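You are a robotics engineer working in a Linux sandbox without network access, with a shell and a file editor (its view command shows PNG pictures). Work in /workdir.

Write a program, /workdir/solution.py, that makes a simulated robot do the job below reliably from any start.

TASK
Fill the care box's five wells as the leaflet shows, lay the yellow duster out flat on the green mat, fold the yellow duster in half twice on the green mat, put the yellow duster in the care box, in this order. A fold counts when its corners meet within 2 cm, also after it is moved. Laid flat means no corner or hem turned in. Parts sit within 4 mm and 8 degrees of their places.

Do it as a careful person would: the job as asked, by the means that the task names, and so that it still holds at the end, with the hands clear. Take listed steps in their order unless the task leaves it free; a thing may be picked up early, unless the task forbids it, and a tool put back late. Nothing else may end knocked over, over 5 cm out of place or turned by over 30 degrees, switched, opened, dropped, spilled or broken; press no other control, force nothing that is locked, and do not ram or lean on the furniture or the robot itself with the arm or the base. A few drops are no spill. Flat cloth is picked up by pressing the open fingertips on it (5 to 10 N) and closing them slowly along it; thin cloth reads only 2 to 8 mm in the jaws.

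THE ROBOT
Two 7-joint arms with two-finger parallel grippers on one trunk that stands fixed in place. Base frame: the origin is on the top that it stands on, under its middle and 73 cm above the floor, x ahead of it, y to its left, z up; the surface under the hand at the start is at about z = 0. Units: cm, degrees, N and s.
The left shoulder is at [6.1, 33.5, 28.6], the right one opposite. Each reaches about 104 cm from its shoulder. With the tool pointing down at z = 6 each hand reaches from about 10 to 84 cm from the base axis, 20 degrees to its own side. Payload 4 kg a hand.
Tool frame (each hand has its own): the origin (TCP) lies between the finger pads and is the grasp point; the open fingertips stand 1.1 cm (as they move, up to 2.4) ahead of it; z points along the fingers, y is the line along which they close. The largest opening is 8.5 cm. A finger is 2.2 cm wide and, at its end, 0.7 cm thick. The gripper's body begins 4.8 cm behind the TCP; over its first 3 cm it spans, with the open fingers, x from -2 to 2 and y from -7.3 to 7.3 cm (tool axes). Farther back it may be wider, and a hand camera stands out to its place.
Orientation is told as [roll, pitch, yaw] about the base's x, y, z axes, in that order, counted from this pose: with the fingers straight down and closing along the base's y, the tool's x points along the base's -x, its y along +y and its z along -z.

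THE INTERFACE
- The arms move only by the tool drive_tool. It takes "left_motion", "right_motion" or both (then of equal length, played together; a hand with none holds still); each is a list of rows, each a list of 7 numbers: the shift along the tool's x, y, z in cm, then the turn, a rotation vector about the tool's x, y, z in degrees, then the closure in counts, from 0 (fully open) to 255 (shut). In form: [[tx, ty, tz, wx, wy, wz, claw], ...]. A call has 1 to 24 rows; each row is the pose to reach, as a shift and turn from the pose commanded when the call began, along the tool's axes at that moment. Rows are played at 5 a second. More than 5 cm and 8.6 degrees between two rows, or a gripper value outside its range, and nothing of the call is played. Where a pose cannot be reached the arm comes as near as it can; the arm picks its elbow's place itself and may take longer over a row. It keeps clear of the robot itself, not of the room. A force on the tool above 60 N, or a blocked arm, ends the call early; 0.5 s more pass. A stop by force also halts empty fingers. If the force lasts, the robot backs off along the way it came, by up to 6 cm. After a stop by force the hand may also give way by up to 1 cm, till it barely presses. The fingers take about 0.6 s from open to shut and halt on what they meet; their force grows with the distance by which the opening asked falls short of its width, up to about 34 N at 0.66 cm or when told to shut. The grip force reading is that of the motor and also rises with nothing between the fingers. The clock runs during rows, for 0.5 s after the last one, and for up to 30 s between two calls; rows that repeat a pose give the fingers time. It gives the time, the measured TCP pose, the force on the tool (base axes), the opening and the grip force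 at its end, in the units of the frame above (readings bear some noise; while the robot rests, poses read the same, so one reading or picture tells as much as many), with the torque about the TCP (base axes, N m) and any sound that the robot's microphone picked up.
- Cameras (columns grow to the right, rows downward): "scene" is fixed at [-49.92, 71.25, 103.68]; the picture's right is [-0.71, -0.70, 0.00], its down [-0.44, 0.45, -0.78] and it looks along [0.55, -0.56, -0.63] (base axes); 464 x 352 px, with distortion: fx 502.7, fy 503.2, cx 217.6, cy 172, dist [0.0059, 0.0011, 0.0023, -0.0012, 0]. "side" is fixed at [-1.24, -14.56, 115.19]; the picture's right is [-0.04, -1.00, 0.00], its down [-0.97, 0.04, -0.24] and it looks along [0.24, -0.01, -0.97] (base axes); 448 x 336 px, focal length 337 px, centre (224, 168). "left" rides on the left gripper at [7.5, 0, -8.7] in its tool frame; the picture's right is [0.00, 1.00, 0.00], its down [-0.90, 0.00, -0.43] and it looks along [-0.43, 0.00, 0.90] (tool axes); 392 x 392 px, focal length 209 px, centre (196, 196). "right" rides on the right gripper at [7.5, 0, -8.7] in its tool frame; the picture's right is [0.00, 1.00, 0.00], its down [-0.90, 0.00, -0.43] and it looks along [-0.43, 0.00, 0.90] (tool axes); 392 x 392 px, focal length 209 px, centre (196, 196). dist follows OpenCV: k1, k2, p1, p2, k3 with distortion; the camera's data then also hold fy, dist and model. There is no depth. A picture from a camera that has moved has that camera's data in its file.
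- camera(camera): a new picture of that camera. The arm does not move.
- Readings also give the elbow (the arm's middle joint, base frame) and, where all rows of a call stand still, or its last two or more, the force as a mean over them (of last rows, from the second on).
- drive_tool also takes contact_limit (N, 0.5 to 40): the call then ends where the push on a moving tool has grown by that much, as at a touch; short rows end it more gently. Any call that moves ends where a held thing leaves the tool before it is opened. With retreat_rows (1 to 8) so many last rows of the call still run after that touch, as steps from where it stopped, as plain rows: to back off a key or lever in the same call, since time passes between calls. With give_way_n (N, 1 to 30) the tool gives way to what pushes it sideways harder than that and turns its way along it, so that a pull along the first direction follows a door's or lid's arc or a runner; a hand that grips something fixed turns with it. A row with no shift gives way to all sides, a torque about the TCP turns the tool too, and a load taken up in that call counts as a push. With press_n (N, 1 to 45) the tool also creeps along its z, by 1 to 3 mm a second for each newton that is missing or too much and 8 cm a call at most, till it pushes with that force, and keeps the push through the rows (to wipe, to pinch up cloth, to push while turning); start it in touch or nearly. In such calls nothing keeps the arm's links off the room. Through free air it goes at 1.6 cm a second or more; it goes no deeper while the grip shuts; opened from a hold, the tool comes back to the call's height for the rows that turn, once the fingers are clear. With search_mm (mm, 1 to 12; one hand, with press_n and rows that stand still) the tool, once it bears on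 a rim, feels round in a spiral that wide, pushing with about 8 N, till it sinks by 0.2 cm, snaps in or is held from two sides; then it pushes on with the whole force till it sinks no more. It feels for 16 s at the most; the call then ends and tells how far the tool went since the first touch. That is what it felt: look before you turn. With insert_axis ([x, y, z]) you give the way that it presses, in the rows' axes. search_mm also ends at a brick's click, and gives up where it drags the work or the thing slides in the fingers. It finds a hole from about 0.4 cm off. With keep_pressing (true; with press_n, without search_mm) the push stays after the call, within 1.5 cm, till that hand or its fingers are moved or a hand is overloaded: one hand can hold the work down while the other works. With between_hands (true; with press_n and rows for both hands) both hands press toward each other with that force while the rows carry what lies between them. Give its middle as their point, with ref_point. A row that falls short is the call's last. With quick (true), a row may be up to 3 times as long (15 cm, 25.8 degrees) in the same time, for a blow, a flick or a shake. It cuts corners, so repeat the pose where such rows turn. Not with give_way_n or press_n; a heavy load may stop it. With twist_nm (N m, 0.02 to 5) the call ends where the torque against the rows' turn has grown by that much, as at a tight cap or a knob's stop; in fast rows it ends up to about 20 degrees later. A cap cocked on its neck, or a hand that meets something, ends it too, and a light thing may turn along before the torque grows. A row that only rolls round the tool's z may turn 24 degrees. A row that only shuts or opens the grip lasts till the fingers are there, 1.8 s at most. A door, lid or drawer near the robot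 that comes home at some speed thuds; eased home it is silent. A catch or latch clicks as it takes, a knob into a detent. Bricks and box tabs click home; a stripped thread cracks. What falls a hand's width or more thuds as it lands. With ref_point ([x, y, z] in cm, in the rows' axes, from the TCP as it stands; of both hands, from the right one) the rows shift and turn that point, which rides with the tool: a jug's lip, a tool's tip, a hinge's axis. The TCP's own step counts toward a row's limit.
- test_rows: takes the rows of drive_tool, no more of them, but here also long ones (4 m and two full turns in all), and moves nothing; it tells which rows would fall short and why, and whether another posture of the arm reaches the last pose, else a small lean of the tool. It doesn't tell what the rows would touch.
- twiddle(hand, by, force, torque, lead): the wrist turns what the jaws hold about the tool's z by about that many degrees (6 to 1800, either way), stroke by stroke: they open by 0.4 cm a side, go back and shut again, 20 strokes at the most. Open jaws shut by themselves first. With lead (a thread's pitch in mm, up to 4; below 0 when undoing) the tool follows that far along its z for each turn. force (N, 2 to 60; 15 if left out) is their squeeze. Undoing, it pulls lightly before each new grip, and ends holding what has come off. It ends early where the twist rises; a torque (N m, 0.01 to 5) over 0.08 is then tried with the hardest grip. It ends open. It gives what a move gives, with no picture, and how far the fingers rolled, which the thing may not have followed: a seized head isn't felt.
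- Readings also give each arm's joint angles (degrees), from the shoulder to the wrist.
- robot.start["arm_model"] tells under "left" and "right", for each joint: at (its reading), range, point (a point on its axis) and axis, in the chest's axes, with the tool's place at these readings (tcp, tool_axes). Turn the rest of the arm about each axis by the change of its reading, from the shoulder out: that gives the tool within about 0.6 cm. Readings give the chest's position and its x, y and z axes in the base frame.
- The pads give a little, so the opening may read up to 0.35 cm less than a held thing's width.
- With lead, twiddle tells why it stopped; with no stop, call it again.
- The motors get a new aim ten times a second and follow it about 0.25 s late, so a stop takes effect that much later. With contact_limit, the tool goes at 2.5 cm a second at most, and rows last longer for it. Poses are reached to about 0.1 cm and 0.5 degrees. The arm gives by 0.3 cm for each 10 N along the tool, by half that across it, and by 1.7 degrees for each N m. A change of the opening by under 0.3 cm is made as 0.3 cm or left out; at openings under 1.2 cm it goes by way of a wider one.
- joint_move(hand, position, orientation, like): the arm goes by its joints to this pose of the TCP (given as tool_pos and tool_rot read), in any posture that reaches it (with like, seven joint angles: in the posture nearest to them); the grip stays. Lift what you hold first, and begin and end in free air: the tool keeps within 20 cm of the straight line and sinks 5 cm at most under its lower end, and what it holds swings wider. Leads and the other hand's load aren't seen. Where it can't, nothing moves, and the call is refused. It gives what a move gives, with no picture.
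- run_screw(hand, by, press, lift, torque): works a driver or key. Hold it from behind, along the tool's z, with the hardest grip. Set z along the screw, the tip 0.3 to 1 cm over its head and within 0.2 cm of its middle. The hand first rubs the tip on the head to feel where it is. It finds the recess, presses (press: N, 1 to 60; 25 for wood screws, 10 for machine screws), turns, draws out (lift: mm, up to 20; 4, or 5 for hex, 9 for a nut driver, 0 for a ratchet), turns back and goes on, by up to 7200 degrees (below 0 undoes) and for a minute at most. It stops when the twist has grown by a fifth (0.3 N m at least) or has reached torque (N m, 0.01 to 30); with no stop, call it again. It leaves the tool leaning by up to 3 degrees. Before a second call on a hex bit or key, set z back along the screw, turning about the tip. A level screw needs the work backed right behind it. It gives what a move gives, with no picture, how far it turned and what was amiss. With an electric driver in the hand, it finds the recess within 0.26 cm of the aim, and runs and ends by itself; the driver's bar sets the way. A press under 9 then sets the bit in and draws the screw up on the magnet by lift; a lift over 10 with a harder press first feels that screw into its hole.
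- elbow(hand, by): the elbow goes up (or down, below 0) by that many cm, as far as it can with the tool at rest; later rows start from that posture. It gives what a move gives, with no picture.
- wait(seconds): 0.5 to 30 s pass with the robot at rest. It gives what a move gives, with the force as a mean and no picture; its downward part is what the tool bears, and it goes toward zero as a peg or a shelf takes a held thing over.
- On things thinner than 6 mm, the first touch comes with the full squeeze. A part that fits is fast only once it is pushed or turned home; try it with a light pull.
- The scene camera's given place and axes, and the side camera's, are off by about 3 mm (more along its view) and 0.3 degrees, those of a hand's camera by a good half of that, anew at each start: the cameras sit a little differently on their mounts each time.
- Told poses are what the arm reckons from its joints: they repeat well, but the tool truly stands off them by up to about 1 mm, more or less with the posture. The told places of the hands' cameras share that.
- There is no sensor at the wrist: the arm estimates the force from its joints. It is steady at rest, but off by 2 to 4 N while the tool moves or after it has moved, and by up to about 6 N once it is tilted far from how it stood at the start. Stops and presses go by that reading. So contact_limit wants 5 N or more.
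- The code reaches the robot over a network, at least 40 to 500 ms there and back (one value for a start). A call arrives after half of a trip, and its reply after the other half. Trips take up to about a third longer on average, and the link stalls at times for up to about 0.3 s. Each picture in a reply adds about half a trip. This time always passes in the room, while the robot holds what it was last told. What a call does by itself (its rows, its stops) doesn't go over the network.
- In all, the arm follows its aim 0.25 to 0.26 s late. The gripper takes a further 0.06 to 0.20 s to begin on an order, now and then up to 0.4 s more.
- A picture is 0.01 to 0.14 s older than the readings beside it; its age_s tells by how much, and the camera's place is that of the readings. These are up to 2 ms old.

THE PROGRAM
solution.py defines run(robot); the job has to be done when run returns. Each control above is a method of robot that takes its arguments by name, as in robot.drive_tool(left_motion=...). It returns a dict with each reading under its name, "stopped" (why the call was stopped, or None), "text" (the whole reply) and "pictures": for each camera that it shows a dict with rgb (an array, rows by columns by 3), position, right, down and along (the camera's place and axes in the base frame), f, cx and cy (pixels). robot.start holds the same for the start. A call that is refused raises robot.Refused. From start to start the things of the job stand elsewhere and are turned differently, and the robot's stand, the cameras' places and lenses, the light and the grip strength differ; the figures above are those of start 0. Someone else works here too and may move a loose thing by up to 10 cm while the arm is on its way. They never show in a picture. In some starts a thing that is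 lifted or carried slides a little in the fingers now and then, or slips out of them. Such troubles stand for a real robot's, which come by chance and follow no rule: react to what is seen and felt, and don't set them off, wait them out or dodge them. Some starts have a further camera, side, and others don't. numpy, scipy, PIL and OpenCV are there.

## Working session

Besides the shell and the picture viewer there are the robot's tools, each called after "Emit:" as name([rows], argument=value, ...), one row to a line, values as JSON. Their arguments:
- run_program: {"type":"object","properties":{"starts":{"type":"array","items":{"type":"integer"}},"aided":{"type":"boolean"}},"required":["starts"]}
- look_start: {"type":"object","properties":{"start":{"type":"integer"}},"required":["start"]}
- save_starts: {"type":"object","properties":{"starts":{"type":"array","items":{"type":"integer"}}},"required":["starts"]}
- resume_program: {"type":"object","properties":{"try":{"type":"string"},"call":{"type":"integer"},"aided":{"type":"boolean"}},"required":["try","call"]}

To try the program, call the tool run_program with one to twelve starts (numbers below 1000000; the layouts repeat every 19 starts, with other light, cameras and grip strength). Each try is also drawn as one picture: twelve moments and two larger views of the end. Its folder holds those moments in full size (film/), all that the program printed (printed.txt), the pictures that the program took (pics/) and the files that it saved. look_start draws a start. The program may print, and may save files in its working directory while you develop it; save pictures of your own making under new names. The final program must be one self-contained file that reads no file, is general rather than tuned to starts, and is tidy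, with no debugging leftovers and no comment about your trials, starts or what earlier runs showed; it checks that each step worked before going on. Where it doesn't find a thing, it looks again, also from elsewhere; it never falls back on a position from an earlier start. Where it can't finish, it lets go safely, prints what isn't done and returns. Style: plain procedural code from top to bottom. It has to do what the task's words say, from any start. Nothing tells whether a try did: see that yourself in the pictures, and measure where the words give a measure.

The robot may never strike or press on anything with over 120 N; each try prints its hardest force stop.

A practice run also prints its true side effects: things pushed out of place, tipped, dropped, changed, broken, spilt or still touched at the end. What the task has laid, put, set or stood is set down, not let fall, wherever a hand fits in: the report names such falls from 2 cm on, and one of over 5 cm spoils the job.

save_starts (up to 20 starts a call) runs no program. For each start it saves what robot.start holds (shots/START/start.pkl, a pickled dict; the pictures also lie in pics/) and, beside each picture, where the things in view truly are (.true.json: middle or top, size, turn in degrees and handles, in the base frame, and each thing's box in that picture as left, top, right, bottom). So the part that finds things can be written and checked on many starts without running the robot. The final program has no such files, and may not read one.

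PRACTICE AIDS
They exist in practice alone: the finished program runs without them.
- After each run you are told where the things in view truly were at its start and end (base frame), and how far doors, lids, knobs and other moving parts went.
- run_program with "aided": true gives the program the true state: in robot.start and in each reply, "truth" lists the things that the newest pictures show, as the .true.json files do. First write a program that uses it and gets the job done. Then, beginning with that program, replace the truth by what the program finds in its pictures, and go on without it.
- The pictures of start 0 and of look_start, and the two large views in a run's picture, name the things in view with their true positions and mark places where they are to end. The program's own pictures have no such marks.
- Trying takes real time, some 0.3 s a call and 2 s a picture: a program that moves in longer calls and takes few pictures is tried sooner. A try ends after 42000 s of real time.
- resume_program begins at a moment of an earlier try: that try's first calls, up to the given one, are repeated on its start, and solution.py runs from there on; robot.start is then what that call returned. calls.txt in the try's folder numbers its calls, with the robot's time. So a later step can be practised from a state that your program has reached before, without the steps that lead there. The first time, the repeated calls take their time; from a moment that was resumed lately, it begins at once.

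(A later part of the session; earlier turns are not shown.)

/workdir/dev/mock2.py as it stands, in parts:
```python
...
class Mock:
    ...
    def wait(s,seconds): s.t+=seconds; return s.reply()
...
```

```bash
cd /workdir && sed -n 283,322p s/cloth.py; cat s/x5.py s/x6.py s/x3.py; ls runs | tail -30; cat dev/t19.py dev/t21.py
```

```text
    return False


def lift_keys(start, top, spin, more=0):
    """Keys from the table up to top, turning by spin on the way."""
    return [(at(start, 8), 0, 0), (at(0.7 * start + 0.3 * top, 0.75 * top[2] + 1), 0.3 * spin, 0),
            (at(0.3 * start + 0.7 * top, top[2] + 1), 0.7 * spin, more), (top, spin, more)]


def lay_way(end, toward, length, run):
    """Places through which the top of a hanging cloth goes, so that its lower hem trails and it comes to lie straight."""
    return [at(end - s * way(toward), z) for s, z in ((run, length + 2.5), (run - 1, length + 0.9), (run - 9, length - 1.5), (3.5, 2.6), (0, 1.1))]


def lay_plans(spots, places, spin, more=0, margin=5):
    start = np.mean([spot[0] for spot in spots.values()], axis=0)
    return pinch_plans(spots, lift_keys(start, places[0], spin, more), [(place, spin, more) for place in places[1:]], margin)


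def lay(grips, keys):
    """Draws the hanging cloth down onto the table."""
    if not swing(grips, keys, step=3.2):
        swing(grips, keys[-1:], step=3.2)


# ---------------------------------------------------------------- spreading the duster

def tip_spot(outline, index):
    """A place for a pinch just inside a point of the outline, and the heading inward there."""
    angle, inward = (values[index] for values in bends(outline, 0.75, 4))
    depth = np.clip(1.7 / np.sin(np.radians(min(angle, 180)) / 2), 1.9, 3)
    return on_cloth(outline[index] + depth * way(inward)), inward


def hem_spot(outline, index, sense, depth, strictness):
    """A spot for a pinch across the edge that leaves a point of the outline counterclockwise (sense 1) or clockwise."""
    angle = bends(outline, 0.75, 4)[0][index]
    if angle < 65:
        place, inward = tip_spot(outline, index)
        return place, inward, 0.3


def setup(robot, mat):
    begin(robot)
    S.update(mat=(at(mat, 0), 0.0), box=(at(mat, 0) + [1.5, -37, 0], 0.0), parts={}, trail=0)


def slide(outline, by, force=3):
    far_left, near_left, near_right, far_right = corners(outline)
    spots = {'left': (at(near_left + [3, -4, 0], 0.55), 0, 1), 'right': (at(near_right + [3, 4, 0], 0.55), 0, 1)}
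    keys = [(at(spots['left'][0] + spots['right'][0], 16) / 2, 0, 0)]
    first_reached(pinch_plans(spots, keys, keys), 1.3)
    play({hand: [(p + s * way(0), R, claw(1.3)) for s in [0, 0, 0] + list(np.linspace(0, by, 6)) + [by]] for hand, (p, R) in S['aim'].items()}, press_n=force)
    stay(HANDS, [claw(1.3)] * 4, [1, 3, 6, 10])
    return look_at_duster(on_mat(4.6, -3), 30, tag='slid')['outline']


def fold_x(outline, gap, force, near_in=0.3, near_tilt=25, far_in=0.5, far_tilt=12, shift=0.45, more=0.2, run=28, end=1.1):
    far_left, near_left, near_right, far_right = corners(outline)
    far, near = (far_left + far_right) / 2, (near_left + near_right) / 2
    inward = unit(near - far); yaw = heading(far - near)
    left = at(far + (far_in + 1.1 * np.cos(np.radians(far_tilt))) * inward + shift * way(90), 0.5)
    right = at(near - (near_in + 1.1 * np.cos(np.radians(near_tilt))) * inward + shift * way(90), 0.4)
    places = lay_way(on_mat(4.6, -14), -90, 15.3 - gap / 3.2, run)
    places[-1][2] = end
    middle = (left + right) / 2
    plan = dict(cost=0, poses={'left': at_tips(left, downward(yaw, -far_tilt)), 'right': at_tips(right, downward(yaw + 180, -near_tilt))},
                grips={'left': (at(left - middle, 0), yaw), 'right': (at(right - middle, 0), yaw + 180)},
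                lift=lift_keys(middle, places[0], -yaw, more), lay=[(place, -yaw, more) for place in places[1:]])
    if not reach_down(plan, gap):
        p, R = plan['poses']['right']
        repose('right', (p + [-4, -20, 20], R))
        assert reach_down(plan, gap)
    picture('right', 'down_r')
    pinch(HANDS, gap, force)
    du('ridge'); picture('right', 'ridge_r'); picture('left', 'ridge_l')
    swing(plan['grips'], plan['lift'], step=3.2, hold=1)
    du('hang'); picture('right', 'hang_r')
    lay(plan['grips'], plan['lay'])
    du('laid'); picture('right', 'laid_r'); picture('left', 'laid_l')
    return plan


def look_round():
    stay(HANDS, [claw(4)] * 5, [0, 0, 0, 1, 3])
    du('free'); picture('right', 'free_r'); picture('left', 'free_l'); pairs('fold2')
    p, R = S['aim']['right']
    move({'left': [(S['aim']['left'][0] + [0, 22, 8], S['aim']['left'][1])], 'right': [(p + [-1, 14, 0], R, 0)]}, hold=2)
    picture('right', 'corner')


def run(robot):
    setup(robot, [39.4, 33.5])
    o = trace(picture('left', 'start'), on_mat(4.6, -3))['outline']; du('start')
    exec(open_args)
    print(''.join(l.split(']', 1)[1] for l in open('log.txt') if 'LAG' not in l and 'TEST' not in l and 'area' not in l).replace('duster', '').replace(', ', ' '))


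def setup(robot, mat):
    begin(robot)
    S.update(mat=(at(mat, 0), 0.0), box=(at(mat, 0) + [1.5, -37, 0], 0.0), parts={}, trail=0)


def gaps_(h='right'):
    return reading(h, 'finger_gap')


def trial(outline, y, gap, force, inset=2.0, tilt=-12, pics=True, end=0, tag='t'):
    far_left, near_left, near_right, far_right = corners(outline)
    along = unit(near_left - near_right)
    place = at((near_left + near_right) / 2 + y * along + inset * np.cross(along, UP), 0.55)
    p, R = at_tips(place, downward(heading(along) + 90, tilt))
    h = 'right'
    if np.linalg.norm(S['aim'][h][1] - R) > 0.5:
        travel(h, (p + 5 * UP, R))
    move({h: [(p + 3 * UP, R, claw(gap))]}, hold=2); move({h: [(p + 0.3 * UP, R)]}, step=2.5)
    seen = []
    def snap(k):
        seen.append((gaps_(), round(reading(h, 'tool_pos')[2] - p[2] + 0.55, 2), reading(h, 'grip_force')))
        if pics: picture(h, '%s_%s' % (tag, k))
    stay([h], [claw(gap)] * 3 + [claw(g) for g in np.linspace(gap, 1.6, 4)[1:]], press_n=force, keep_pressing=True); snap('half')
    stay([h], [claw(g) for g in (1.1, 0.6)] + [SHUT if not end else claw(end)] * 2, press_n=force, keep_pressing=True); snap('shut')
    c = S['claw'][h]; q = measured(h)[0]
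    play({h: [(q + 0.1 * UP, R, c)] * 3}); snap('off')
    play({h: [(q + z * UP, R, c) for z in (0.7, 1.4, 2.2, 3, 3)]}); snap('up')
    log('TRIAL', y, gap, force, seen); du('up')
    move({h: [(p, R)]}, step=1)
    stay([h], [c] + [claw(g) for g in np.linspace(1.3, gap, 4)], press_n=4)
    stay([h], [claw(gap)] * 2, [1.5, 3])


def run(robot):
    setup(robot, [39.4, 33.5])
    o = trace(picture('left', 'start'), on_mat(4.6, -3))['outline']; du('start')
    park('left')
    exec(open_args)
    print(''.join(l.split(']', 1)[1] for l in open('log.txt') if 'TRIAL' in l))


def fill_wells():
    first_look()
    for hand, y in (('right', -25), ('left', 15)):
        pose = eye_pose(hand, np.array([31, y, 46]), 0)
        if not repose(hand, pose):
            park(other(hand))
            repose(hand, pose)
026_start17
026_start2
026_start3
026_start4
026_start5
026_start6
026_start7
026_start8
026_start9
027_start10
028_start10
029_start10
030_start10
031_start10
032_start19
032_start20
032_start21
032_start22
032_start23
032_start24
032_start25
032_start26
032_start28
032_start30
032_start32
032_start36
033_start10
034_start10
035_start10
036_start10
import re,sys,glob,numpy as np
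np.set_printoptions(precision=1,suppress=True,linewidth=220)
for d in sorted(glob.glob(sys.argv[1])):
    L=open(d+'/log.txt').read().split('\n'); blk=[]; on=False
    for i,l in enumerate(L):
        m=re.search(r'\] (\w+) duster (\[\[.*\]\]) ([\d.]+) ([\d.]+)',l)
        if m:
            if m[1]=='fold1': blk=[]
            blk.append((m[1],np.array(eval(m[2])),m[3]))
        if 'RESULT stow' in l:
            print(d)
            for t,C,z in blk:
                print('  %-6s'%t,'x',C[:,0],'y',C[:,1],'z',C[:,2],z)
import sys,glob,pickle,cv2; sys.path.insert(0,'dev')
from mont import mont
fs=[f for d in sys.argv[1].split('+') for f in sorted(glob.glob('runs/'+d+'*/p[0-9]*.pkl'),key=lambda s:(s.split('/')[1],int(s.split('/')[-1][1:].split('_')[0]))) if any(t in f.split('/')[-1] for t in sys.argv[2].split(','))]
s=float(sys.argv[4]) if len(sys.argv)>4 else 1.6
ims=[cv2.resize(pickle.load(open(f,'rb'))['pic']['rgb'][120:280,76:316],None,fx=s,fy=s,interpolation=cv2.INTER_CUBIC)[::-1,::-1].copy() for f in fs]
mont(ims,int(sys.argv[3]),'v/a.png',1,labels=[f.split('/')[1][9:]+' '+f.split('/')[-1][:-4] for f in fs])
```

```bash
cd /workdir && cp solution.py /tmp/full.py && cat > solution.py <<'E'
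import time
def run(robot):
    print('t0', time.time() % 10000)
    robot.wait(seconds=4)
    print('t1', time.time() % 10000)
E
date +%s | awk '{print $1%10000}'; python3 dev/t19.py 'runs/032_*'
```

```text
562
runs/032_start19
  fold1  x [36.4 36.7 37.8 36.8] y [-10.2  -9.5  22.1  21. ] z [0.7 0.6 0.4 0.3] 1.8
  ridge  x [36.  36.4 39.1 37.8] y [-7.8 -7.3 21.3 19.6] z [0.5 0.5 0.5 0.3] 3.9
  hang   x [37.9 43.6 45.2 37.8] y [19.2 20.1 22.7 21. ] z [2.9 0.8 0.3 3.6] 19.2
  laid   x [37.9 45.  45.8 38.3] y [ 6.5  9.6 10.2  6.8] z [0.8 0.3 1.3 0.6] 4.4
  fold2  x [37.9 45.  45.8 38.3] y [ 6.6  9.8 10.4  7. ] z [0.7 0.3 1.4 0.5] 4.8
  stow   x [35.8 42.5 43.  36.8] y [-22.9 -17.3 -17.1 -22.5] z [1.4 1.  2.1 1.1] 4.3
runs/032_start20
  fold1  x [36.9 36.5 36.6 37.2] y [26.5 26.6 -5.2 -4.9] z [0.3 0.4 0.6 0.4] 1.7
  ridge  x [37.4 37.  36.8 37.4] y [24.7 24.8 -3.6 -3.4] z [0.3 0.5 0.6 0.4] 3.7
  hang   x [37.3 36.5 36.9 38.2] y [26.  27.  24.  24.6] z [2.5 3.2 2.7 2.6] 18.4
  laid   x [37.3 37.1 37.2 38.8] y [12.1 12.2 10.8 12. ] z [0.4 0.6 0.3 0.3] 2.8
  fold2  x [37.3 37.1 37.2 38.8] y [12.1 12.2 10.8 12. ] z [0.4 0.5 0.3 0.3] 2.6
  stow   x [37.7 36.  37.1 39. ] y [-13.9 -16.8 -15.2 -14.1] z [1.4 1.1 0.9 1. ] 4.0
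runs/032_start21
  fold1  x [37.  36.8 36.7 36.5] y [ 4.7 36.6 36.4  5. ] z [0.3 0.3 0.4 0.3] 1.6
  ridge  x [36.8 37.  37.  36.5] y [ 6.5 34.8 34.6  6.8] z [0.3 0.3 0.5 0.3] 3.5
  hang   x [36.8 37.2 37.3 38.6] y [33.8 35.3 36.1 34.5] z [2.5 2.6 3.5 3. ] 19.0
  laid   x [37.7 37.9 37.8 39.3] y [21.8 22.  21.7 20.2] z [0.3 0.4 0.6 0.3] 3.4
  fold2  x [37.2 37.4 37.3 38.9] y [21.7 21.9 21.6 20.3] z [0.3 0.4 0.6 0.3] 3.4
  stow   x [35.8 36.1 36.  37. ] y [-5.8 -5.7 -7.  -7.1] z [1.  1.1 1.4 0.9] 3.9
runs/032_start22
  fold1  x [36.2 36.3 36.8 36.6] y [36.1  4.9  5.2 36.4] z [0.9 0.4 0.3 0.5] 1.5
  ridge  x [36.4 36.5 36.9 36.8] y [34.3  6.7  7.  34.7] z [0.9 0.5 0.3 0.5] 3.8
  hang   x [36.2 36.8 37.8 37.1] y [37.9 33.3 33.9 35.8] z [3.7 3.4 3.  2.5] 18.7
  laid   x [36.7 37.4 38.1 37.6] y [21.5 20.1 21.2 22.1] z [1.3 0.3 0.4 0.7] 3.0
  fold2  x [36.8 37.4 38.1 37.7] y [21.6 20.2 21.2 22.1] z [1.4 0.3 0.4 0.7] 3.2
  stow   x [36.7 37.2 37.7 37.2] y [-6.9 -7.1 -6.8 -6.4] z [2.  0.9 1.1 1.4] 3.7
runs/032_start23
  fold1  x [36.  36.4 37.9 36.7] y [46.  45.7 13.9 14.8] z [1.  0.3 0.3 0.3] 2.8
  ridge  x [36.  37.7 37.1 36.5] y [43.5 44.6 16.4 17.6] z [0.9 0.3 0.3 0.3] 3.7
  hang   x [36.1 38.5 38.1 37.2] y [46.4 45.2 44.3 43.9] z [3.6 2.1 2.  3.2] 19.1
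  laid   x [36.  38.1 37.9 36.5] y [31.6 33.  32.7 30.6] z [1.1 0.6 0.6 0.6] 3.2
  fold2  x [35.7 37.8 37.6 36.4] y [31.1 32.6 32.3 30.2] z [1.1 0.6 0.6 0.6] 3.2
  stow   x [34.1 38.3 37.6 36.7] y [0.3 4.4 4.4 2.7] z [1.2 1.6 1.4 1.6] 3.7
runs/032_start23
  fold1  x [36.  36.6 36.5 36.9] y [14.6 15.3 46.8 45.6] z [0.4 0.3 0.5 1.7] 1.8
  ridge  x [35.9 36.6 35.7 36.4] y [16.4 16.8 44.1 42.9] z [0.3 0.3 0.5 1.7] 3.7
  hang   x [37.  37.5 36.7 37. ] y [43.6 43.8 44.9 47.6] z [2.7 2.6 2.2 4.4] 18.9
  laid   x [35.8 37.3 35.9 36.5] y [30.6 31.6 31.6 30. ] z [0.6 0.3 0.8 2.1] 3.3
  fold2  x [35.6 37.1 35.7 36.3] y [30.4 31.5 31.5 29.9] z [0.6 0.3 0.9 2.1] 3.2
  stow   x [35.3 36.5 35.  35.7] y [ 2.3  2.9  2.6 -0.3] z [1.  1.  1.6 2.6] 3.6
runs/032_start24
  fold1  x [37.1 37.5 37.1 37.1] y [15.1 46.  46.8 15.4] z [1.5 1.7 0.3 0.3] 1.7
  ridge  x [37.3 38.2 37.3 37.4] y [16.8 44.3 44.8 16.8] z [1.4 1.6 0.3 0.3] 3.9
  hang   x [38.6 37.  36.9 37.6] y [42.8 47.1 44.5 43.8] z [3.2 4.2 2.9 2.7] 18.8
  laid   x [37.2 37.1 36.5 37.3] y [30.  30.8 31.7 31.4] z [0.3 1.8 0.3 0.4] 3.0
  fold2  x [37.5 37.6 36.9 37.7] y [30.8 31.8 32.5 32.3] z [0.3 1.7 0.3 0.4] 2.2
  stow   x [37.2 37.7 37.3 37.7] y [3.8 2.7 5.2 5.2] z [0.9 2.4 0.9 0.9] 3.5
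runs/032_start25
  fold1  x [36.2 37.  37.2 36.6] y [-4.9 -4.7 26.7 26.5] z [0.9 0.6 0.3 0.3] 1.7
  ridge  x [36.3 37.  37.3 36.7] y [-3.3 -3.3 24.9 24.7] z [0.8 0.6 0.3 0.3] 3.8
  hang   x [37.9 39.6 38.7 36.7] y [23.4 24.4 25.1 27. ] z [3.2 1.7 2.  3.5] 19.1
  laid   x [37.8 40.1 39.6 37.6] y [11.2 13.2 13.4 11.9] z [0.3 0.3 0.5 0.5] 3.3
  fold2  x [37.8 40.1 39.6 37.7] y [11.8 13.7 14.1 12.7] z [0.3 0.3 0.5 0.6] 3.1
  stow   x [35.  36.9 36.  34.5] y [-16.9 -16.2 -16.5 -18.9] z [0.9 1.  1.1 1. ] 3.8
runs/032_start26
  fold1  x [36.5 36.2 36.4 36.7] y [26.1 25.7 -6.  -5.6] z [0.6 0.6 0.8 0.6] 1.5
  ridge  x [36.4 36.3 36.3 36.7] y [24.5 23.8 -4.1 -3.7] z [0.6 0.6 0.7 0.5] 4.1
  hang   x [35.5 35.5 36.6 36.6] y [25.  26.8 22.8 23.7] z [3.4 4.2 3.  2.8] 18.6
  laid   x [36.3 36.6 36.2 37.1] y [11.6 11.5 10.1 11.7] z [0.6 0.8 0.3 0.3] 2.7
  fold2  x [36.5 36.8 36.4 37.3] y [12.2 12.  10.6 12.2] z [0.7 0.8 0.3 0.3] 2.3
  stow   x [35.2 35.5 35.8 36. ] y [-17.8 -18.2 -17.7 -17.6] z [1.5 1.6 0.9 1.1] 4.1
runs/032_start30
  fold1  x [34.7 35.1 35.4 35.2] y [41.2 10.2  9.9 41.5] z [1.  0.3 0.4 0.8] 1.8
  ridge  x [35.  34.6 34.7 36.2] y [38.6 12.9 12.3 39.1] z [0.4 0.3 0.3 0.6] 3.6
  hang   x [30.6 32.8 31.8 32.4] y [42.1 39.7 39.3 42. ] z [4.8 3.4 2.7 3.6] 18.7
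  laid   x [31.8 32.4 32.8 33.3] y [26.4 24.4 26.4 26.9] z [0.3 0.3 0.3 0.6] 4.6
  fold2  x [31.7 32.3 32.7 33.1] y [26.2 24.3 26.3 26.8] z [0.3 0.3 0.3 0.6] 3.5
  stow   x [30.3 31.2 31.5 31.8] y [-3.6 -3.7 -2.1 -3.3] z [1.  1.  0.9 1.4] 3.6
```

Emit:
resume_program(try="025_start10", call=82)

```text
start 10: the program ran to its end; ended at 197 s after 1 calls; force stops 0; side effects: none; picture: runs/037_start10/film.png
truly, at the start (base frame, cm): oak oil bottle middle [21.7, -25.6, 5.3], turned 153.0 degrees; beeswax jar middle [1.4, 11.4, 2.4], turned 41.0 degrees; green touch-up pot middle [10.1, 10.2, 2.8], turned 60.0 degrees; blue touch-up pot middle [6.2, -9.4, 2.8], turned -155.0 degrees; cork block middle [17.7, 5.9, 3.5], turned 155.0 degrees; yellow duster middle [37.9, 67.2, 1.8], its own corners [[43.8, 71.5, 0.1], [37.8, 66.5, 0.3], [25.7, 63.7, 0.1], [36.2, 77.9, -0.3]], 31% lying open; green mat top [39.5, 33.5, 0.2], turned -90.0 degrees; care box top [44.1, -3.5, 0.8], turned -90.0 degrees; care box middle [41.0, -3.5, 1.8], turned -90.0 degrees; care leaflet middle [65.4, -9.0, 13.3], turned -90.0 degrees
truly, at the end (base frame, cm): oak oil bottle middle [21.7, -25.6, 5.3], turned 153.0 degrees; beeswax jar middle [1.4, 11.4, 2.4], turned 41.0 degrees; green touch-up pot middle [10.1, 10.2, 2.8], turned 60.0 degrees; blue touch-up pot middle [6.2, -9.4, 2.8], turned -155.0 degrees; cork block middle [17.7, 5.9, 3.5], turned 155.0 degrees; yellow duster middle [43.7, 30.5, 0.5], its own corners [[36.8, 46.1, 0.3], [36.3, 46.5, 0.3], [35.9, 14.9, 1.0], [36.5, 14.8, 0.3]], 51% lying open; green mat top [39.5, 33.5, 0.2], turned -90.0 degrees; care box top [44.1, -3.5, 0.8], turned -90.0 degrees; care box middle [41.0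, -3.5, 1.8], turned -90.0 degrees; care leaflet middle [65.4, -9.0, 13.3], turned -90.0 degrees
t0 599.3187386989594
t1 612.1954276561737
```

Emit:
resume_program(try="025_start10", call=82)

```text
start 10: the program ran to its end; ended at 197 s after 1 calls; force stops 0; side effects: none; picture: runs/038_start10/film.png
truly, at the start (base frame, cm): oak oil bottle middle [21.7, -25.6, 5.3], turned 153.0 degrees; beeswax jar middle [1.4, 11.4, 2.4], turned 41.0 degrees; green touch-up pot middle [10.1, 10.2, 2.8], turned 60.0 degrees; blue touch-up pot middle [6.2, -9.4, 2.8], turned -155.0 degrees; cork block middle [17.7, 5.9, 3.5], turned 155.0 degrees; yellow duster middle [37.9, 67.2, 1.8], its own corners [[43.8, 71.5, 0.1], [37.8, 66.5, 0.3], [25.7, 63.7, 0.1], [36.2, 77.9, -0.3]], 31% lying open; green mat top [39.5, 33.5, 0.2], turned -90.0 degrees; care box top [44.1, -3.5, 0.8], turned -90.0 degrees; care box middle [41.0, -3.5, 1.8], turned -90.0 degrees; care leaflet middle [65.4, -9.0, 13.3], turned -90.0 degrees
truly, at the end (base frame, cm): oak oil bottle middle [21.7, -25.6, 5.3], turned 153.0 degrees; beeswax jar middle [1.4, 11.4, 2.4], turned 41.0 degrees; green touch-up pot middle [10.1, 10.2, 2.8], turned 60.0 degrees; blue touch-up pot middle [6.2, -9.4, 2.8], turned -155.0 degrees; cork block middle [17.7, 5.9, 3.5], turned 155.0 degrees; yellow duster middle [43.7, 30.5, 0.5], its own corners [[36.8, 46.1, 0.3], [36.3, 46.5, 0.3], [35.9, 14.9, 1.0], [36.5, 14.8, 0.3]], 51% lying open; green mat top [39.5, 33.5, 0.2], turned -90.0 degrees; care box top [44.1, -3.5, 0.8], turned -90.0 degrees; care box middle [41.0, -3.5, 1.8], turned -90.0 degrees; care leaflet middle [65.4, -9.0, 13.3], turned -90.0 degrees
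t0 666.2578513622284
t1 678.2853760719299
```

```bash
cd /workdir && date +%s | awk '{print $1%10000}'; cp /tmp/full.py solution.py
```

```text
706
```

```bash
cd /workdir && sed -n 55,90p runs/025_start10/calls.txt | cut -c1-150; cat runs/025_start10/log.txt | cut -c1-220 | tail -22; cat runs/036_start10/log.txt | cut -c1-220; tail -3 runs/036_start10/printed.txt
```

```text
55 128.6 s drive_tool
56 132.1 s drive_tool
57 134.5 s drive_tool
58 138.0 s drive_tool
59 139.6 s drive_tool
60 141.0 s drive_tool
61 142.9 s drive_tool
62 146.6 s drive_tool
63 149.2 s drive_tool
64 149.4 s test_rows
65 151.6 s drive_tool
66 151.8 s test_rows
67 155.5 s drive_tool
68 155.6 s camera
69 156.1 s test_rows
70 159.7 s drive_tool
71 163.3 s drive_tool
72 164.9 s drive_tool
73 173.4 s drive_tool
74 175.0 s drive_tool
75 177.6 s drive_tool
76 180.9 s drive_tool
77 184.3 s drive_tool
78 184.4 s test_rows
79 188.3 s drive_tool
80 188.5 s test_rows
81 191.5 s drive_tool
82 191.7 s camera
83 192.1 s test_rows
84 192.3 s test_rows
85 192.6 s test_rows
86 192.7 s test_rows
87 192.9 s test_rows
88 195.3 s drive_tool
89 195.5 s test_rows
90 197.6 s drive_tool
[146.6| 892|62] laid duster [[52.3, 50.0, 0.7], [25.3, 48.2, 2.0], [24.2, 18.1, 1.9], [55.0, 18.8, 0.5]] 3.7 0.89
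[155.5| 919|68] op2 duster [[52.3, 50.0, 0.7], [21.8, 47.5, 0.8], [23.9, 17.3, 1.1], [55.1, 18.8, 0.5]] 1.4 0.96
[155.5| 919|68] area 957 sides, cuts [31.7 30.8 30.3 31.1] [0.6 0.1 0.1 0.5]
[155.5| 919|68] RESULT flat
[155.5| 920|68] GRIPS [37.37 46.86  0.3 ] [39.61 19.94  0.3 ] cost 5 spin -5 (95, 0) (95, 0)
[175.0|1034|74] pinched [0.55, 0.24] [0.24, 0.24] gap 4.6 F 7
[175.0|1034|74] ridge duster [[50.9, 49.7, 0.6], [23.6, 48.3, 0.3], [25.8, 16.7, 0.7], [53.4, 18.8, 0.5]] 4.0 0.88
[177.6|1062|75] hang duster [[30.8, 45.2, 2.9], [29.4, 46.2, 2.7], [28.5, 14.8, 2.1], [30.4, 15.0, 2.7]] 18.0 0.1
[180.9|1098|76] laid duster [[36.8, 46.1, 0.3], [36.3, 46.5, 0.3], [35.9, 14.9, 0.9], [36.5, 14.8, 0.3]] 2.4 0.49
[191.5|1134|82] fold1 duster [[36.8, 46.1, 0.3], [36.3, 46.5, 0.3], [35.9, 14.9, 1.0], [36.5, 14.8, 0.3]] 1.8 0.51
[191.5|1134|82] area 510 sides, cuts [32.3 15.8 31.9 16. ] [0.1 0.6 0.2 0.2]
[191.5|1134|82] RESULT fold1 [0.6, 0.9, 31.2, 31.3, 31.6, 31.7]
[191.5|1134|82] GRIPS [49.63 30.41  0.55] [38.02 30.58  0.7 ] cost 25 spin 1 (-1, 0) (179, -8)
[191.5|1137|83] TEST right hand would fall short: row 15 (row 15: the arm would meet the other arm; short by 4.7 cm and 22.0 degrees; another posture of the arm reaches the last pose)
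[191.5|1140|84] TEST right hand would fall short: row 6, 7, 8, 9, 10, 11, 12 (row 6: the arm would meet the other arm; short by 3.2 cm and 15.0 degrees; another posture of the arm reaches the last pose)
[191.5|1140|84] GRIPS [49.63 30.41  0.55] [38.02 30.58  0.7 ] cost 49 spin 1 (-1, 0) (179, -8)
[191.5|1142|85] TEST right hand would fall short: row 15 (row 15: the arm would meet the other arm; short by 4.7 cm and 22.0 degrees; another posture of the arm reaches the last pose)
[191.5|1145|86] TEST right hand would fall short: row 6, 7, 8, 9, 10, 11, 12 (row 6: the arm would meet the other arm; short by 3.2 cm and 15.0 degrees; another posture of the arm reaches the last pose)
[197.6|1159|91] fold2 duster [[36.8, 46.1, 0.3], [36.3, 46.5, 0.3], [35.9, 14.9, 1.0], [36.5, 14.8, 0.3]] 1.8 0.51
[197.6|1159|91] area 502 sides, cuts [32.  15.6 31.7 15.9] [0.1 0.6 0.2 0.2]
[197.6|1159|91] RESULT fold2 [0.6, 0.9, 31.2, 31.3, 31.6, 31.7]
[197.6|1159|91] FAILED fold 2
[191.7|   2|1] start duster [[36.8, 46.1, 0.3], [36.3, 46.5, 0.3], [35.9, 14.9, 1.0], [36.5, 14.8, 0.3]] 1.8 0.51
[191.7|   3|1] GRIPS [39.16 42.46  0.55] [38.92 18.91  0.55] cost 4 spin 0 (90, 0) (90, 0)
[209.6|  83|11] slid duster [[38.1, 46.1, 0.3], [37.5, 46.4, 0.3], [37.3, 14.9, 0.9], [37.9, 14.8, 0.3]] 1.5 0.5
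[209.6|  83|11] area 513 sides, cuts [32.4 16.  31.9 16. ] [0.1 0.6 0.  0.4]
[209.6|  83|11] GRIPS [51.75 30.81  0.73] [38.63 31.19  0.86] cost 0 spin 2 (-2, -12) (178, -25)
[231.4| 279|18] pinched [0.4, 0.36] [0.4, 0.2] gap 3.6 F 6
[231.4| 279|18] ridge duster [[38.9, 45.9, 0.3], [37.8, 44.8, 0.3], [36.8, 17.4, 0.8], [38.2, 16.0, 0.3]] 3.8 0.47
[235.3| 349|21] hang duster [[42.6, 46.3, 0.3], [35.5, 48.4, 4.6], [36.9, 44.8, 2.6], [42.7, 45.4, 0.3]] 18.2 0.1
[238.4| 402|23] laid duster [[46.8, 38.3, 0.5], [36.8, 33.5, 0.5], [36.8, 33.4, 0.3], [46.9, 38.3, 0.3]] 4.6 0.29
[241.9| 451|26] free duster [[46.5, 38.5, 0.4], [36.7, 33.3, 0.5], [36.7, 33.2, 0.3], [46.6, 38.6, 0.3]] 3.7 0.3
[241.9| 456|28] RESULT fold2 [0.2, 0.2, 11.1, 11.1, 11.2, 11.3]
 free  [[46.5 38.5 0.4] [36.7 33.3 0.5] [36.7 33.2 0.3] [46.6 38.6 0.3]] 3.7 0.3
 RESULT fold2 [0.2 0.2 11.1 11.1 11.2 11.3]
```

```bash
cd /workdir && cat s/vision.py s/places.py
```

```text
# ---------------------------------------------------------------- seeing

def project(pic, points):
    d = np.asarray(points, float) - pic['position']
    depth = np.maximum(d @ pic['along'], 0.5)
    return np.stack([pic['cx'] + pic['f'] * (d @ pic['right']) / depth,
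                     pic['cy'] + pic['f'] * (d @ pic['down']) / depth], axis=-1)


def sample(image, uv):
    """Values of an image at a table of picture positions; 0 outside."""
    uv = (uv - 0.5).astype(np.float32)
    return cv2.remap(image, uv[..., 0], uv[..., 1], cv2.INTER_LINEAR)


def blur(image, sigma):
    return cv2.GaussianBlur(image, (0, 0), sigma)


def between(x, low, high, soft):
    return np.clip(np.minimum(x - low, high - x) / soft + 0.5, 0, 1)


def cover(pic, points):
    """The part of a picture that a convex thing with these points covers."""
    mask = np.zeros(pic['rgb'].shape[:2], np.uint8)
    cv2.fillConvexPoly(mask, cv2.convexHull(project(pic, points).astype(np.int32)), 1)
    return mask > 0


def corners_of(low, high):
    return np.array([[x, y, z] for x in (low[0], high[0]) for y in (low[1], high[1]) for z in (low[2], high[2])])


def study(pic, pose, gap):
    """Adds to a hand camera's picture how much each pixel looks like each material, and where the hand hides the view."""
    rgb = pic['rgb'].astype(np.float32)
    pic['tone'] = tone = np.log(blur(rgb, 0.7) + 8)
    red, blue, light = tone[..., 0] - tone[..., 1], tone[..., 2] - tone[..., 1], tone[..., 1]
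    shade = np.clip(70 * np.log(rgb[..., 1] + 8) - 140, 0, 255).astype(np.uint8)
    speckle = blur(cv2.medianBlur(cv2.absdiff(shade, cv2.medianBlur(shade, 7)), 5).astype(np.float32), 1)
    tan = between(blur(red + blue, 1), -0.3, 0.075, 0.06) * between(blur(red - blue, 1), 0.12, 0.8, 0.1)
    gold = between(red, -0.08, 0.47, 0.08) * between(blue, -3, -0.38, 0.12)
    glare = between(red, -0.05, 0.07, 0.04) * between(light, 5.15, 9, 0.2) * np.interp(blue, [-0.25, -0.1, 0.04, 0.08], [1, 0.55, 0.55, 0])
    pic['maps'] = dict(
        sage=between(red, -0.3, -0.06, 0.06) * between(blue, -0.2, 0.09, 0.06),
        blue=between(blue, 0.095, 0.6, 0.08) * between(red, -0.4, 0.04, 0.06),
        gold=np.maximum(gold, glare).astype(np.float32),
        amber=between(red, 0.33, 1.5, 0.1) * between(blue, -3, -0.24, 0.12),
        white=between(red + blue, -0.16, 0.05, 0.06) * between(red - blue, -0.08, 0.28, 0.08) * between(light, 4.5, 9, 0.4),
        black=between(red, -0.1, 0.1, 0.06) * between(blue, -0.08, 0.16, 0.06) * between(light, 0, 4.9, 0.5),
        cork=tan * between(speckle, 2.6, 99, 1.6) * between(blur(light, 1.5), 4.1, 9, 0.3),
        wood=tan * between(light, 4.7, 9, 0.3),
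        green=between(red, -1, -0.25, 0.1) * between(blue, -0.4, 0.05, 0.06))
    tip = np.interp(gap, [4, 8.5], [TIP, 1.1])
    hidden = np.zeros(light.shape, bool)
    for s in (1, -1):
        for low, high in (((-1.2, s * gap / 2, tip - 3.8), (1.2, s * (gap / 2 + 0.9), tip + 0.1)),
                          ((-2, s * (gap / 2 + 0.2), -6), (1.7, s * 7.5, tip - 3.6)), ((-3, 0, -7), (2.2, s * 7.5, -4.8))):
            hidden |= cover(pic, corners_of(low, high) @ pose[1].T + pose[0])
    pic['open'] = (~hidden).astype(np.float32)
    return pic


def climb(score, start, steps, rounds=5):
    """Pattern search for the best of score, which rates a whole table of guesses at once."""
    best, steps = np.array(start, float), np.array(steps, float)
    free = np.flatnonzero(steps)
    moves = np.zeros((3 ** len(free), len(best)))
    moves[:, free] = np.array(list(np.ndindex(*[3] * len(free)))) - 1
    moves = moves[np.argsort(np.abs(moves).sum(axis=1), kind='stable')]
    moves = moves[np.abs(moves).sum(axis=1) <= 2]
    for _ in range(rounds):
        for _ in range(8):
            values = score(best + moves * steps)
            k = int(np.argmax(values))
            best = best + moves[k] * steps
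            if k == 0:
                break
        steps = steps / 2
    return best, float(values[k])


# ---------------------------------------------------------------- finding the mat and the box

MAT_SIDE, MAT_TOP = 42.0, 0.2
BOX_LENGTH, BOX_WIDTH, BOX_RIM, BOX_WALL = 28.0, 25.0, 3.6, 0.8
INSERT_WIDTH = 6.2
WELL_TOP, WELL_ROW = 3.0, -10.11            # height of the wells' mouths; their row, from the box's middle
WELLS = ((9.2, 1.9), (4.0, 2.5), (-1.2, 1.8), (-5.7, 1.8))     # place along the row, radius
SLOT = (-9.8, 4.7, 2.6)                  # place along the row, length, width
ORIGIN = np.zeros(3)


def placed(points, poses):
    """Points of a level thing for each pose (x, y, yaw[, rise])."""
    c, s = np.cos(np.radians(poses[:, 2:3])), np.sin(np.radians(poses[:, 2:3]))
    x, y, z = points.T
    return np.stack([poses[:, :1] + c * x - s * y, poses[:, 1:2] + s * x + c * y, z + poses[:, 3:].sum(1, keepdims=True)], -1)


def grid(xs, ys, z):
    return np.array([[x, y, z] for x in xs for y in ys], float)


def search_table(pics, material, inside, outside):
    """The pose (x, y, yaw) at which the points inside show the material and those outside do not, and how well."""
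    points = np.vstack([inside, outside])
    signs = np.concatenate([np.full(len(inside), 1 / len(inside)), np.full(len(outside), -1 / len(outside))]) / 2
    votes = [blur((2 * pic['maps'][material] - 1) * pic['open'], 1.5) for pic in pics]

    def score(poses):
        world = placed(points, poses)
        return np.clip(sum(sample(v, project(pic, world)) for pic, v in zip(pics, votes)), -1, 1) @ signs

    poses = np.array([[x, y, a] for x in range(16, 66, 3) for y in range(-60, 62, 3) for a in range(-36, 37, 12)], float)
    return max((climb(score, pose, [1.5, 1.5, 4], 4) for pose in poses[np.argsort(-score(poses))[:4]]), key=lambda r: r[1])


def sides_of(loop):
    """The middles of a loop's sides and their outward directions."""
    outs = np.cross(np.roll(loop, -1, 0) - loop, UP)
    return (loop + np.roll(loop, -1, 0)) / 2, outs / np.linalg.norm(outs, axis=1, keepdims=True)


def fit_edges(pic, tint, edges, pose, step, hidden=False):
    """Shifts a level thing (x, y, yaw, rise) till the tint grows across its edges. Returns its pose and the contrast."""
    points, across = edges
    pose = np.array(pose, float)
    free = cv2.erode(pic['open'] * ~np.asarray(hidden), np.ones((7, 7)), borderValue=0)
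    weights = sample(free, project(pic, placed(points, pose[None])))[0]
    pixel = np.linalg.norm(at(pose, 0) - pic['position']) / pic['f']
    for reach in (step, step / 2, 0):
        image = blur(pic['tone'] @ np.float32(tint), max(0.6 * reach / pixel, 0.3))
        gap = max(reach, pixel) * across

        def score(poses):
            a, b = (sample(image, project(pic, placed(points + s * gap, poses))) for s in (1, -1))
            return np.tanh(3 * (a - b)) @ weights / max(weights.sum(), 1)

        size = max(reach / 2, 0.06)
        pose, contrast = climb(score, pose, [size, size, 2 * size, size * (reach < step)], 3)
    return pose, contrast


def clearest(pics, pose):
    """The picture that shows a place best."""
    return min(pics, key=lambda pic: np.linalg.norm(project(pic, at(pose, 0)) - [pic['cx'], 0.6 * pic['cy']]))


def find_mat(pics):
    inside = np.vstack([frame(ORIGIN, 0, side, side, MAT_TOP, 4) for side in (MAT_SIDE - 3, MAT_SIDE / 2)])
    pose, fit = search_table(pics, 'green', inside, frame(ORIGIN, 0, MAT_SIDE + 3, MAT_SIDE + 3, MAT_TOP, 4))
    points, outs = sides_of(frame(ORIGIN, 0, MAT_SIDE, MAT_SIDE, MAT_TOP))
    pose = fit_edges(clearest(pics, pose), [-1, 1, 0], (points, -outs), [*pose, 0], 0.8)[0]
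    return (at(pose, 0), float(pose[2])) if fit > 0.55 else None


def floor_under(points):
    """Height of what lies under points: the table, the mat, the box's floor or its insert."""
    z = np.zeros(len(points))
    for (centre, yaw), low, high, top in ((S['mat'], (-21, -21), (21, 21), MAT_TOP), (S['box'], (-14, -12.5), (14, 12.5), BOX_WALL),
                                          (S['box'], (-14, -12.5), (-7, 12.5), WELL_TOP)):
        local = (points[:, :2] - centre[:2]) @ turn(UP, yaw)[:2, :2]
        z[((local > low) & (local < high)).all(axis=1)] = top
    return z


def fit_box(pic, pose, step, hidden=False):
    """The box's pose (x, y, yaw, rise) from where its pale wood meets the table and the dark insert, and from the wells."""
    eye = (pic['position'] - at(pose, 0)) @ turn(UP, pose[2])
    wall, facing = sides_of(frame(ORIGIN, 0, BOX_LENGTH, BOX_WIDTH, BOX_RIM, 0.8))
    wall[((eye - wall) * facing).sum(axis=1) > 0, 2] = 0
    insert, outs = sides_of(frame([WELL_ROW, 0], 0, INSERT_WIDTH, BOX_WIDTH - 2 * BOX_WALL, WELL_TOP, 0.6))
    beyond = ((eye - insert) * outs).sum(axis=1) > 0
    insert[beyond, 2] = np.where(outs[beyond, 0] > 0.5, BOX_WALL, BOX_RIM)
    mouths = [ring([WELL_ROW, along], radius, WELL_TOP, 40) for along, radius in WELLS]
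    mouths.append(frame([WELL_ROW, SLOT[0]], 0, *SLOT[1:], WELL_TOP, 0.3))
    edges = [(wall, -facing), (insert, outs)] + [sides_of(mouth) for mouth in mouths]
    return fit_edges(pic, [0.5, 0.5, 0], [np.vstack(e) for e in zip(*edges)], [*pose[:3], 0], step, hidden)


def find_box(pics):
    inside = np.vstack([grid(range(-5, 13, 4), range(-10, 11, 4), 1.5),
                        frame(ORIGIN, 0, BOX_LENGTH - BOX_WALL, BOX_WIDTH - BOX_WALL, BOX_RIM, 4)])
    outside = np.vstack([grid((-11.5, -8.5), range(-10, 11, 2), WELL_TOP),
                         frame(ORIGIN, 0, BOX_LENGTH + 4, BOX_WIDTH + 4, 2, 3)])
    pose, fit = search_table(pics, 'wood', inside, outside)
    pose = fit_box(clearest(pics, pose), pose, 0.7)[0]
    return (at(pose, 0), float(pose[2])) if fit > 0.4 else None
```

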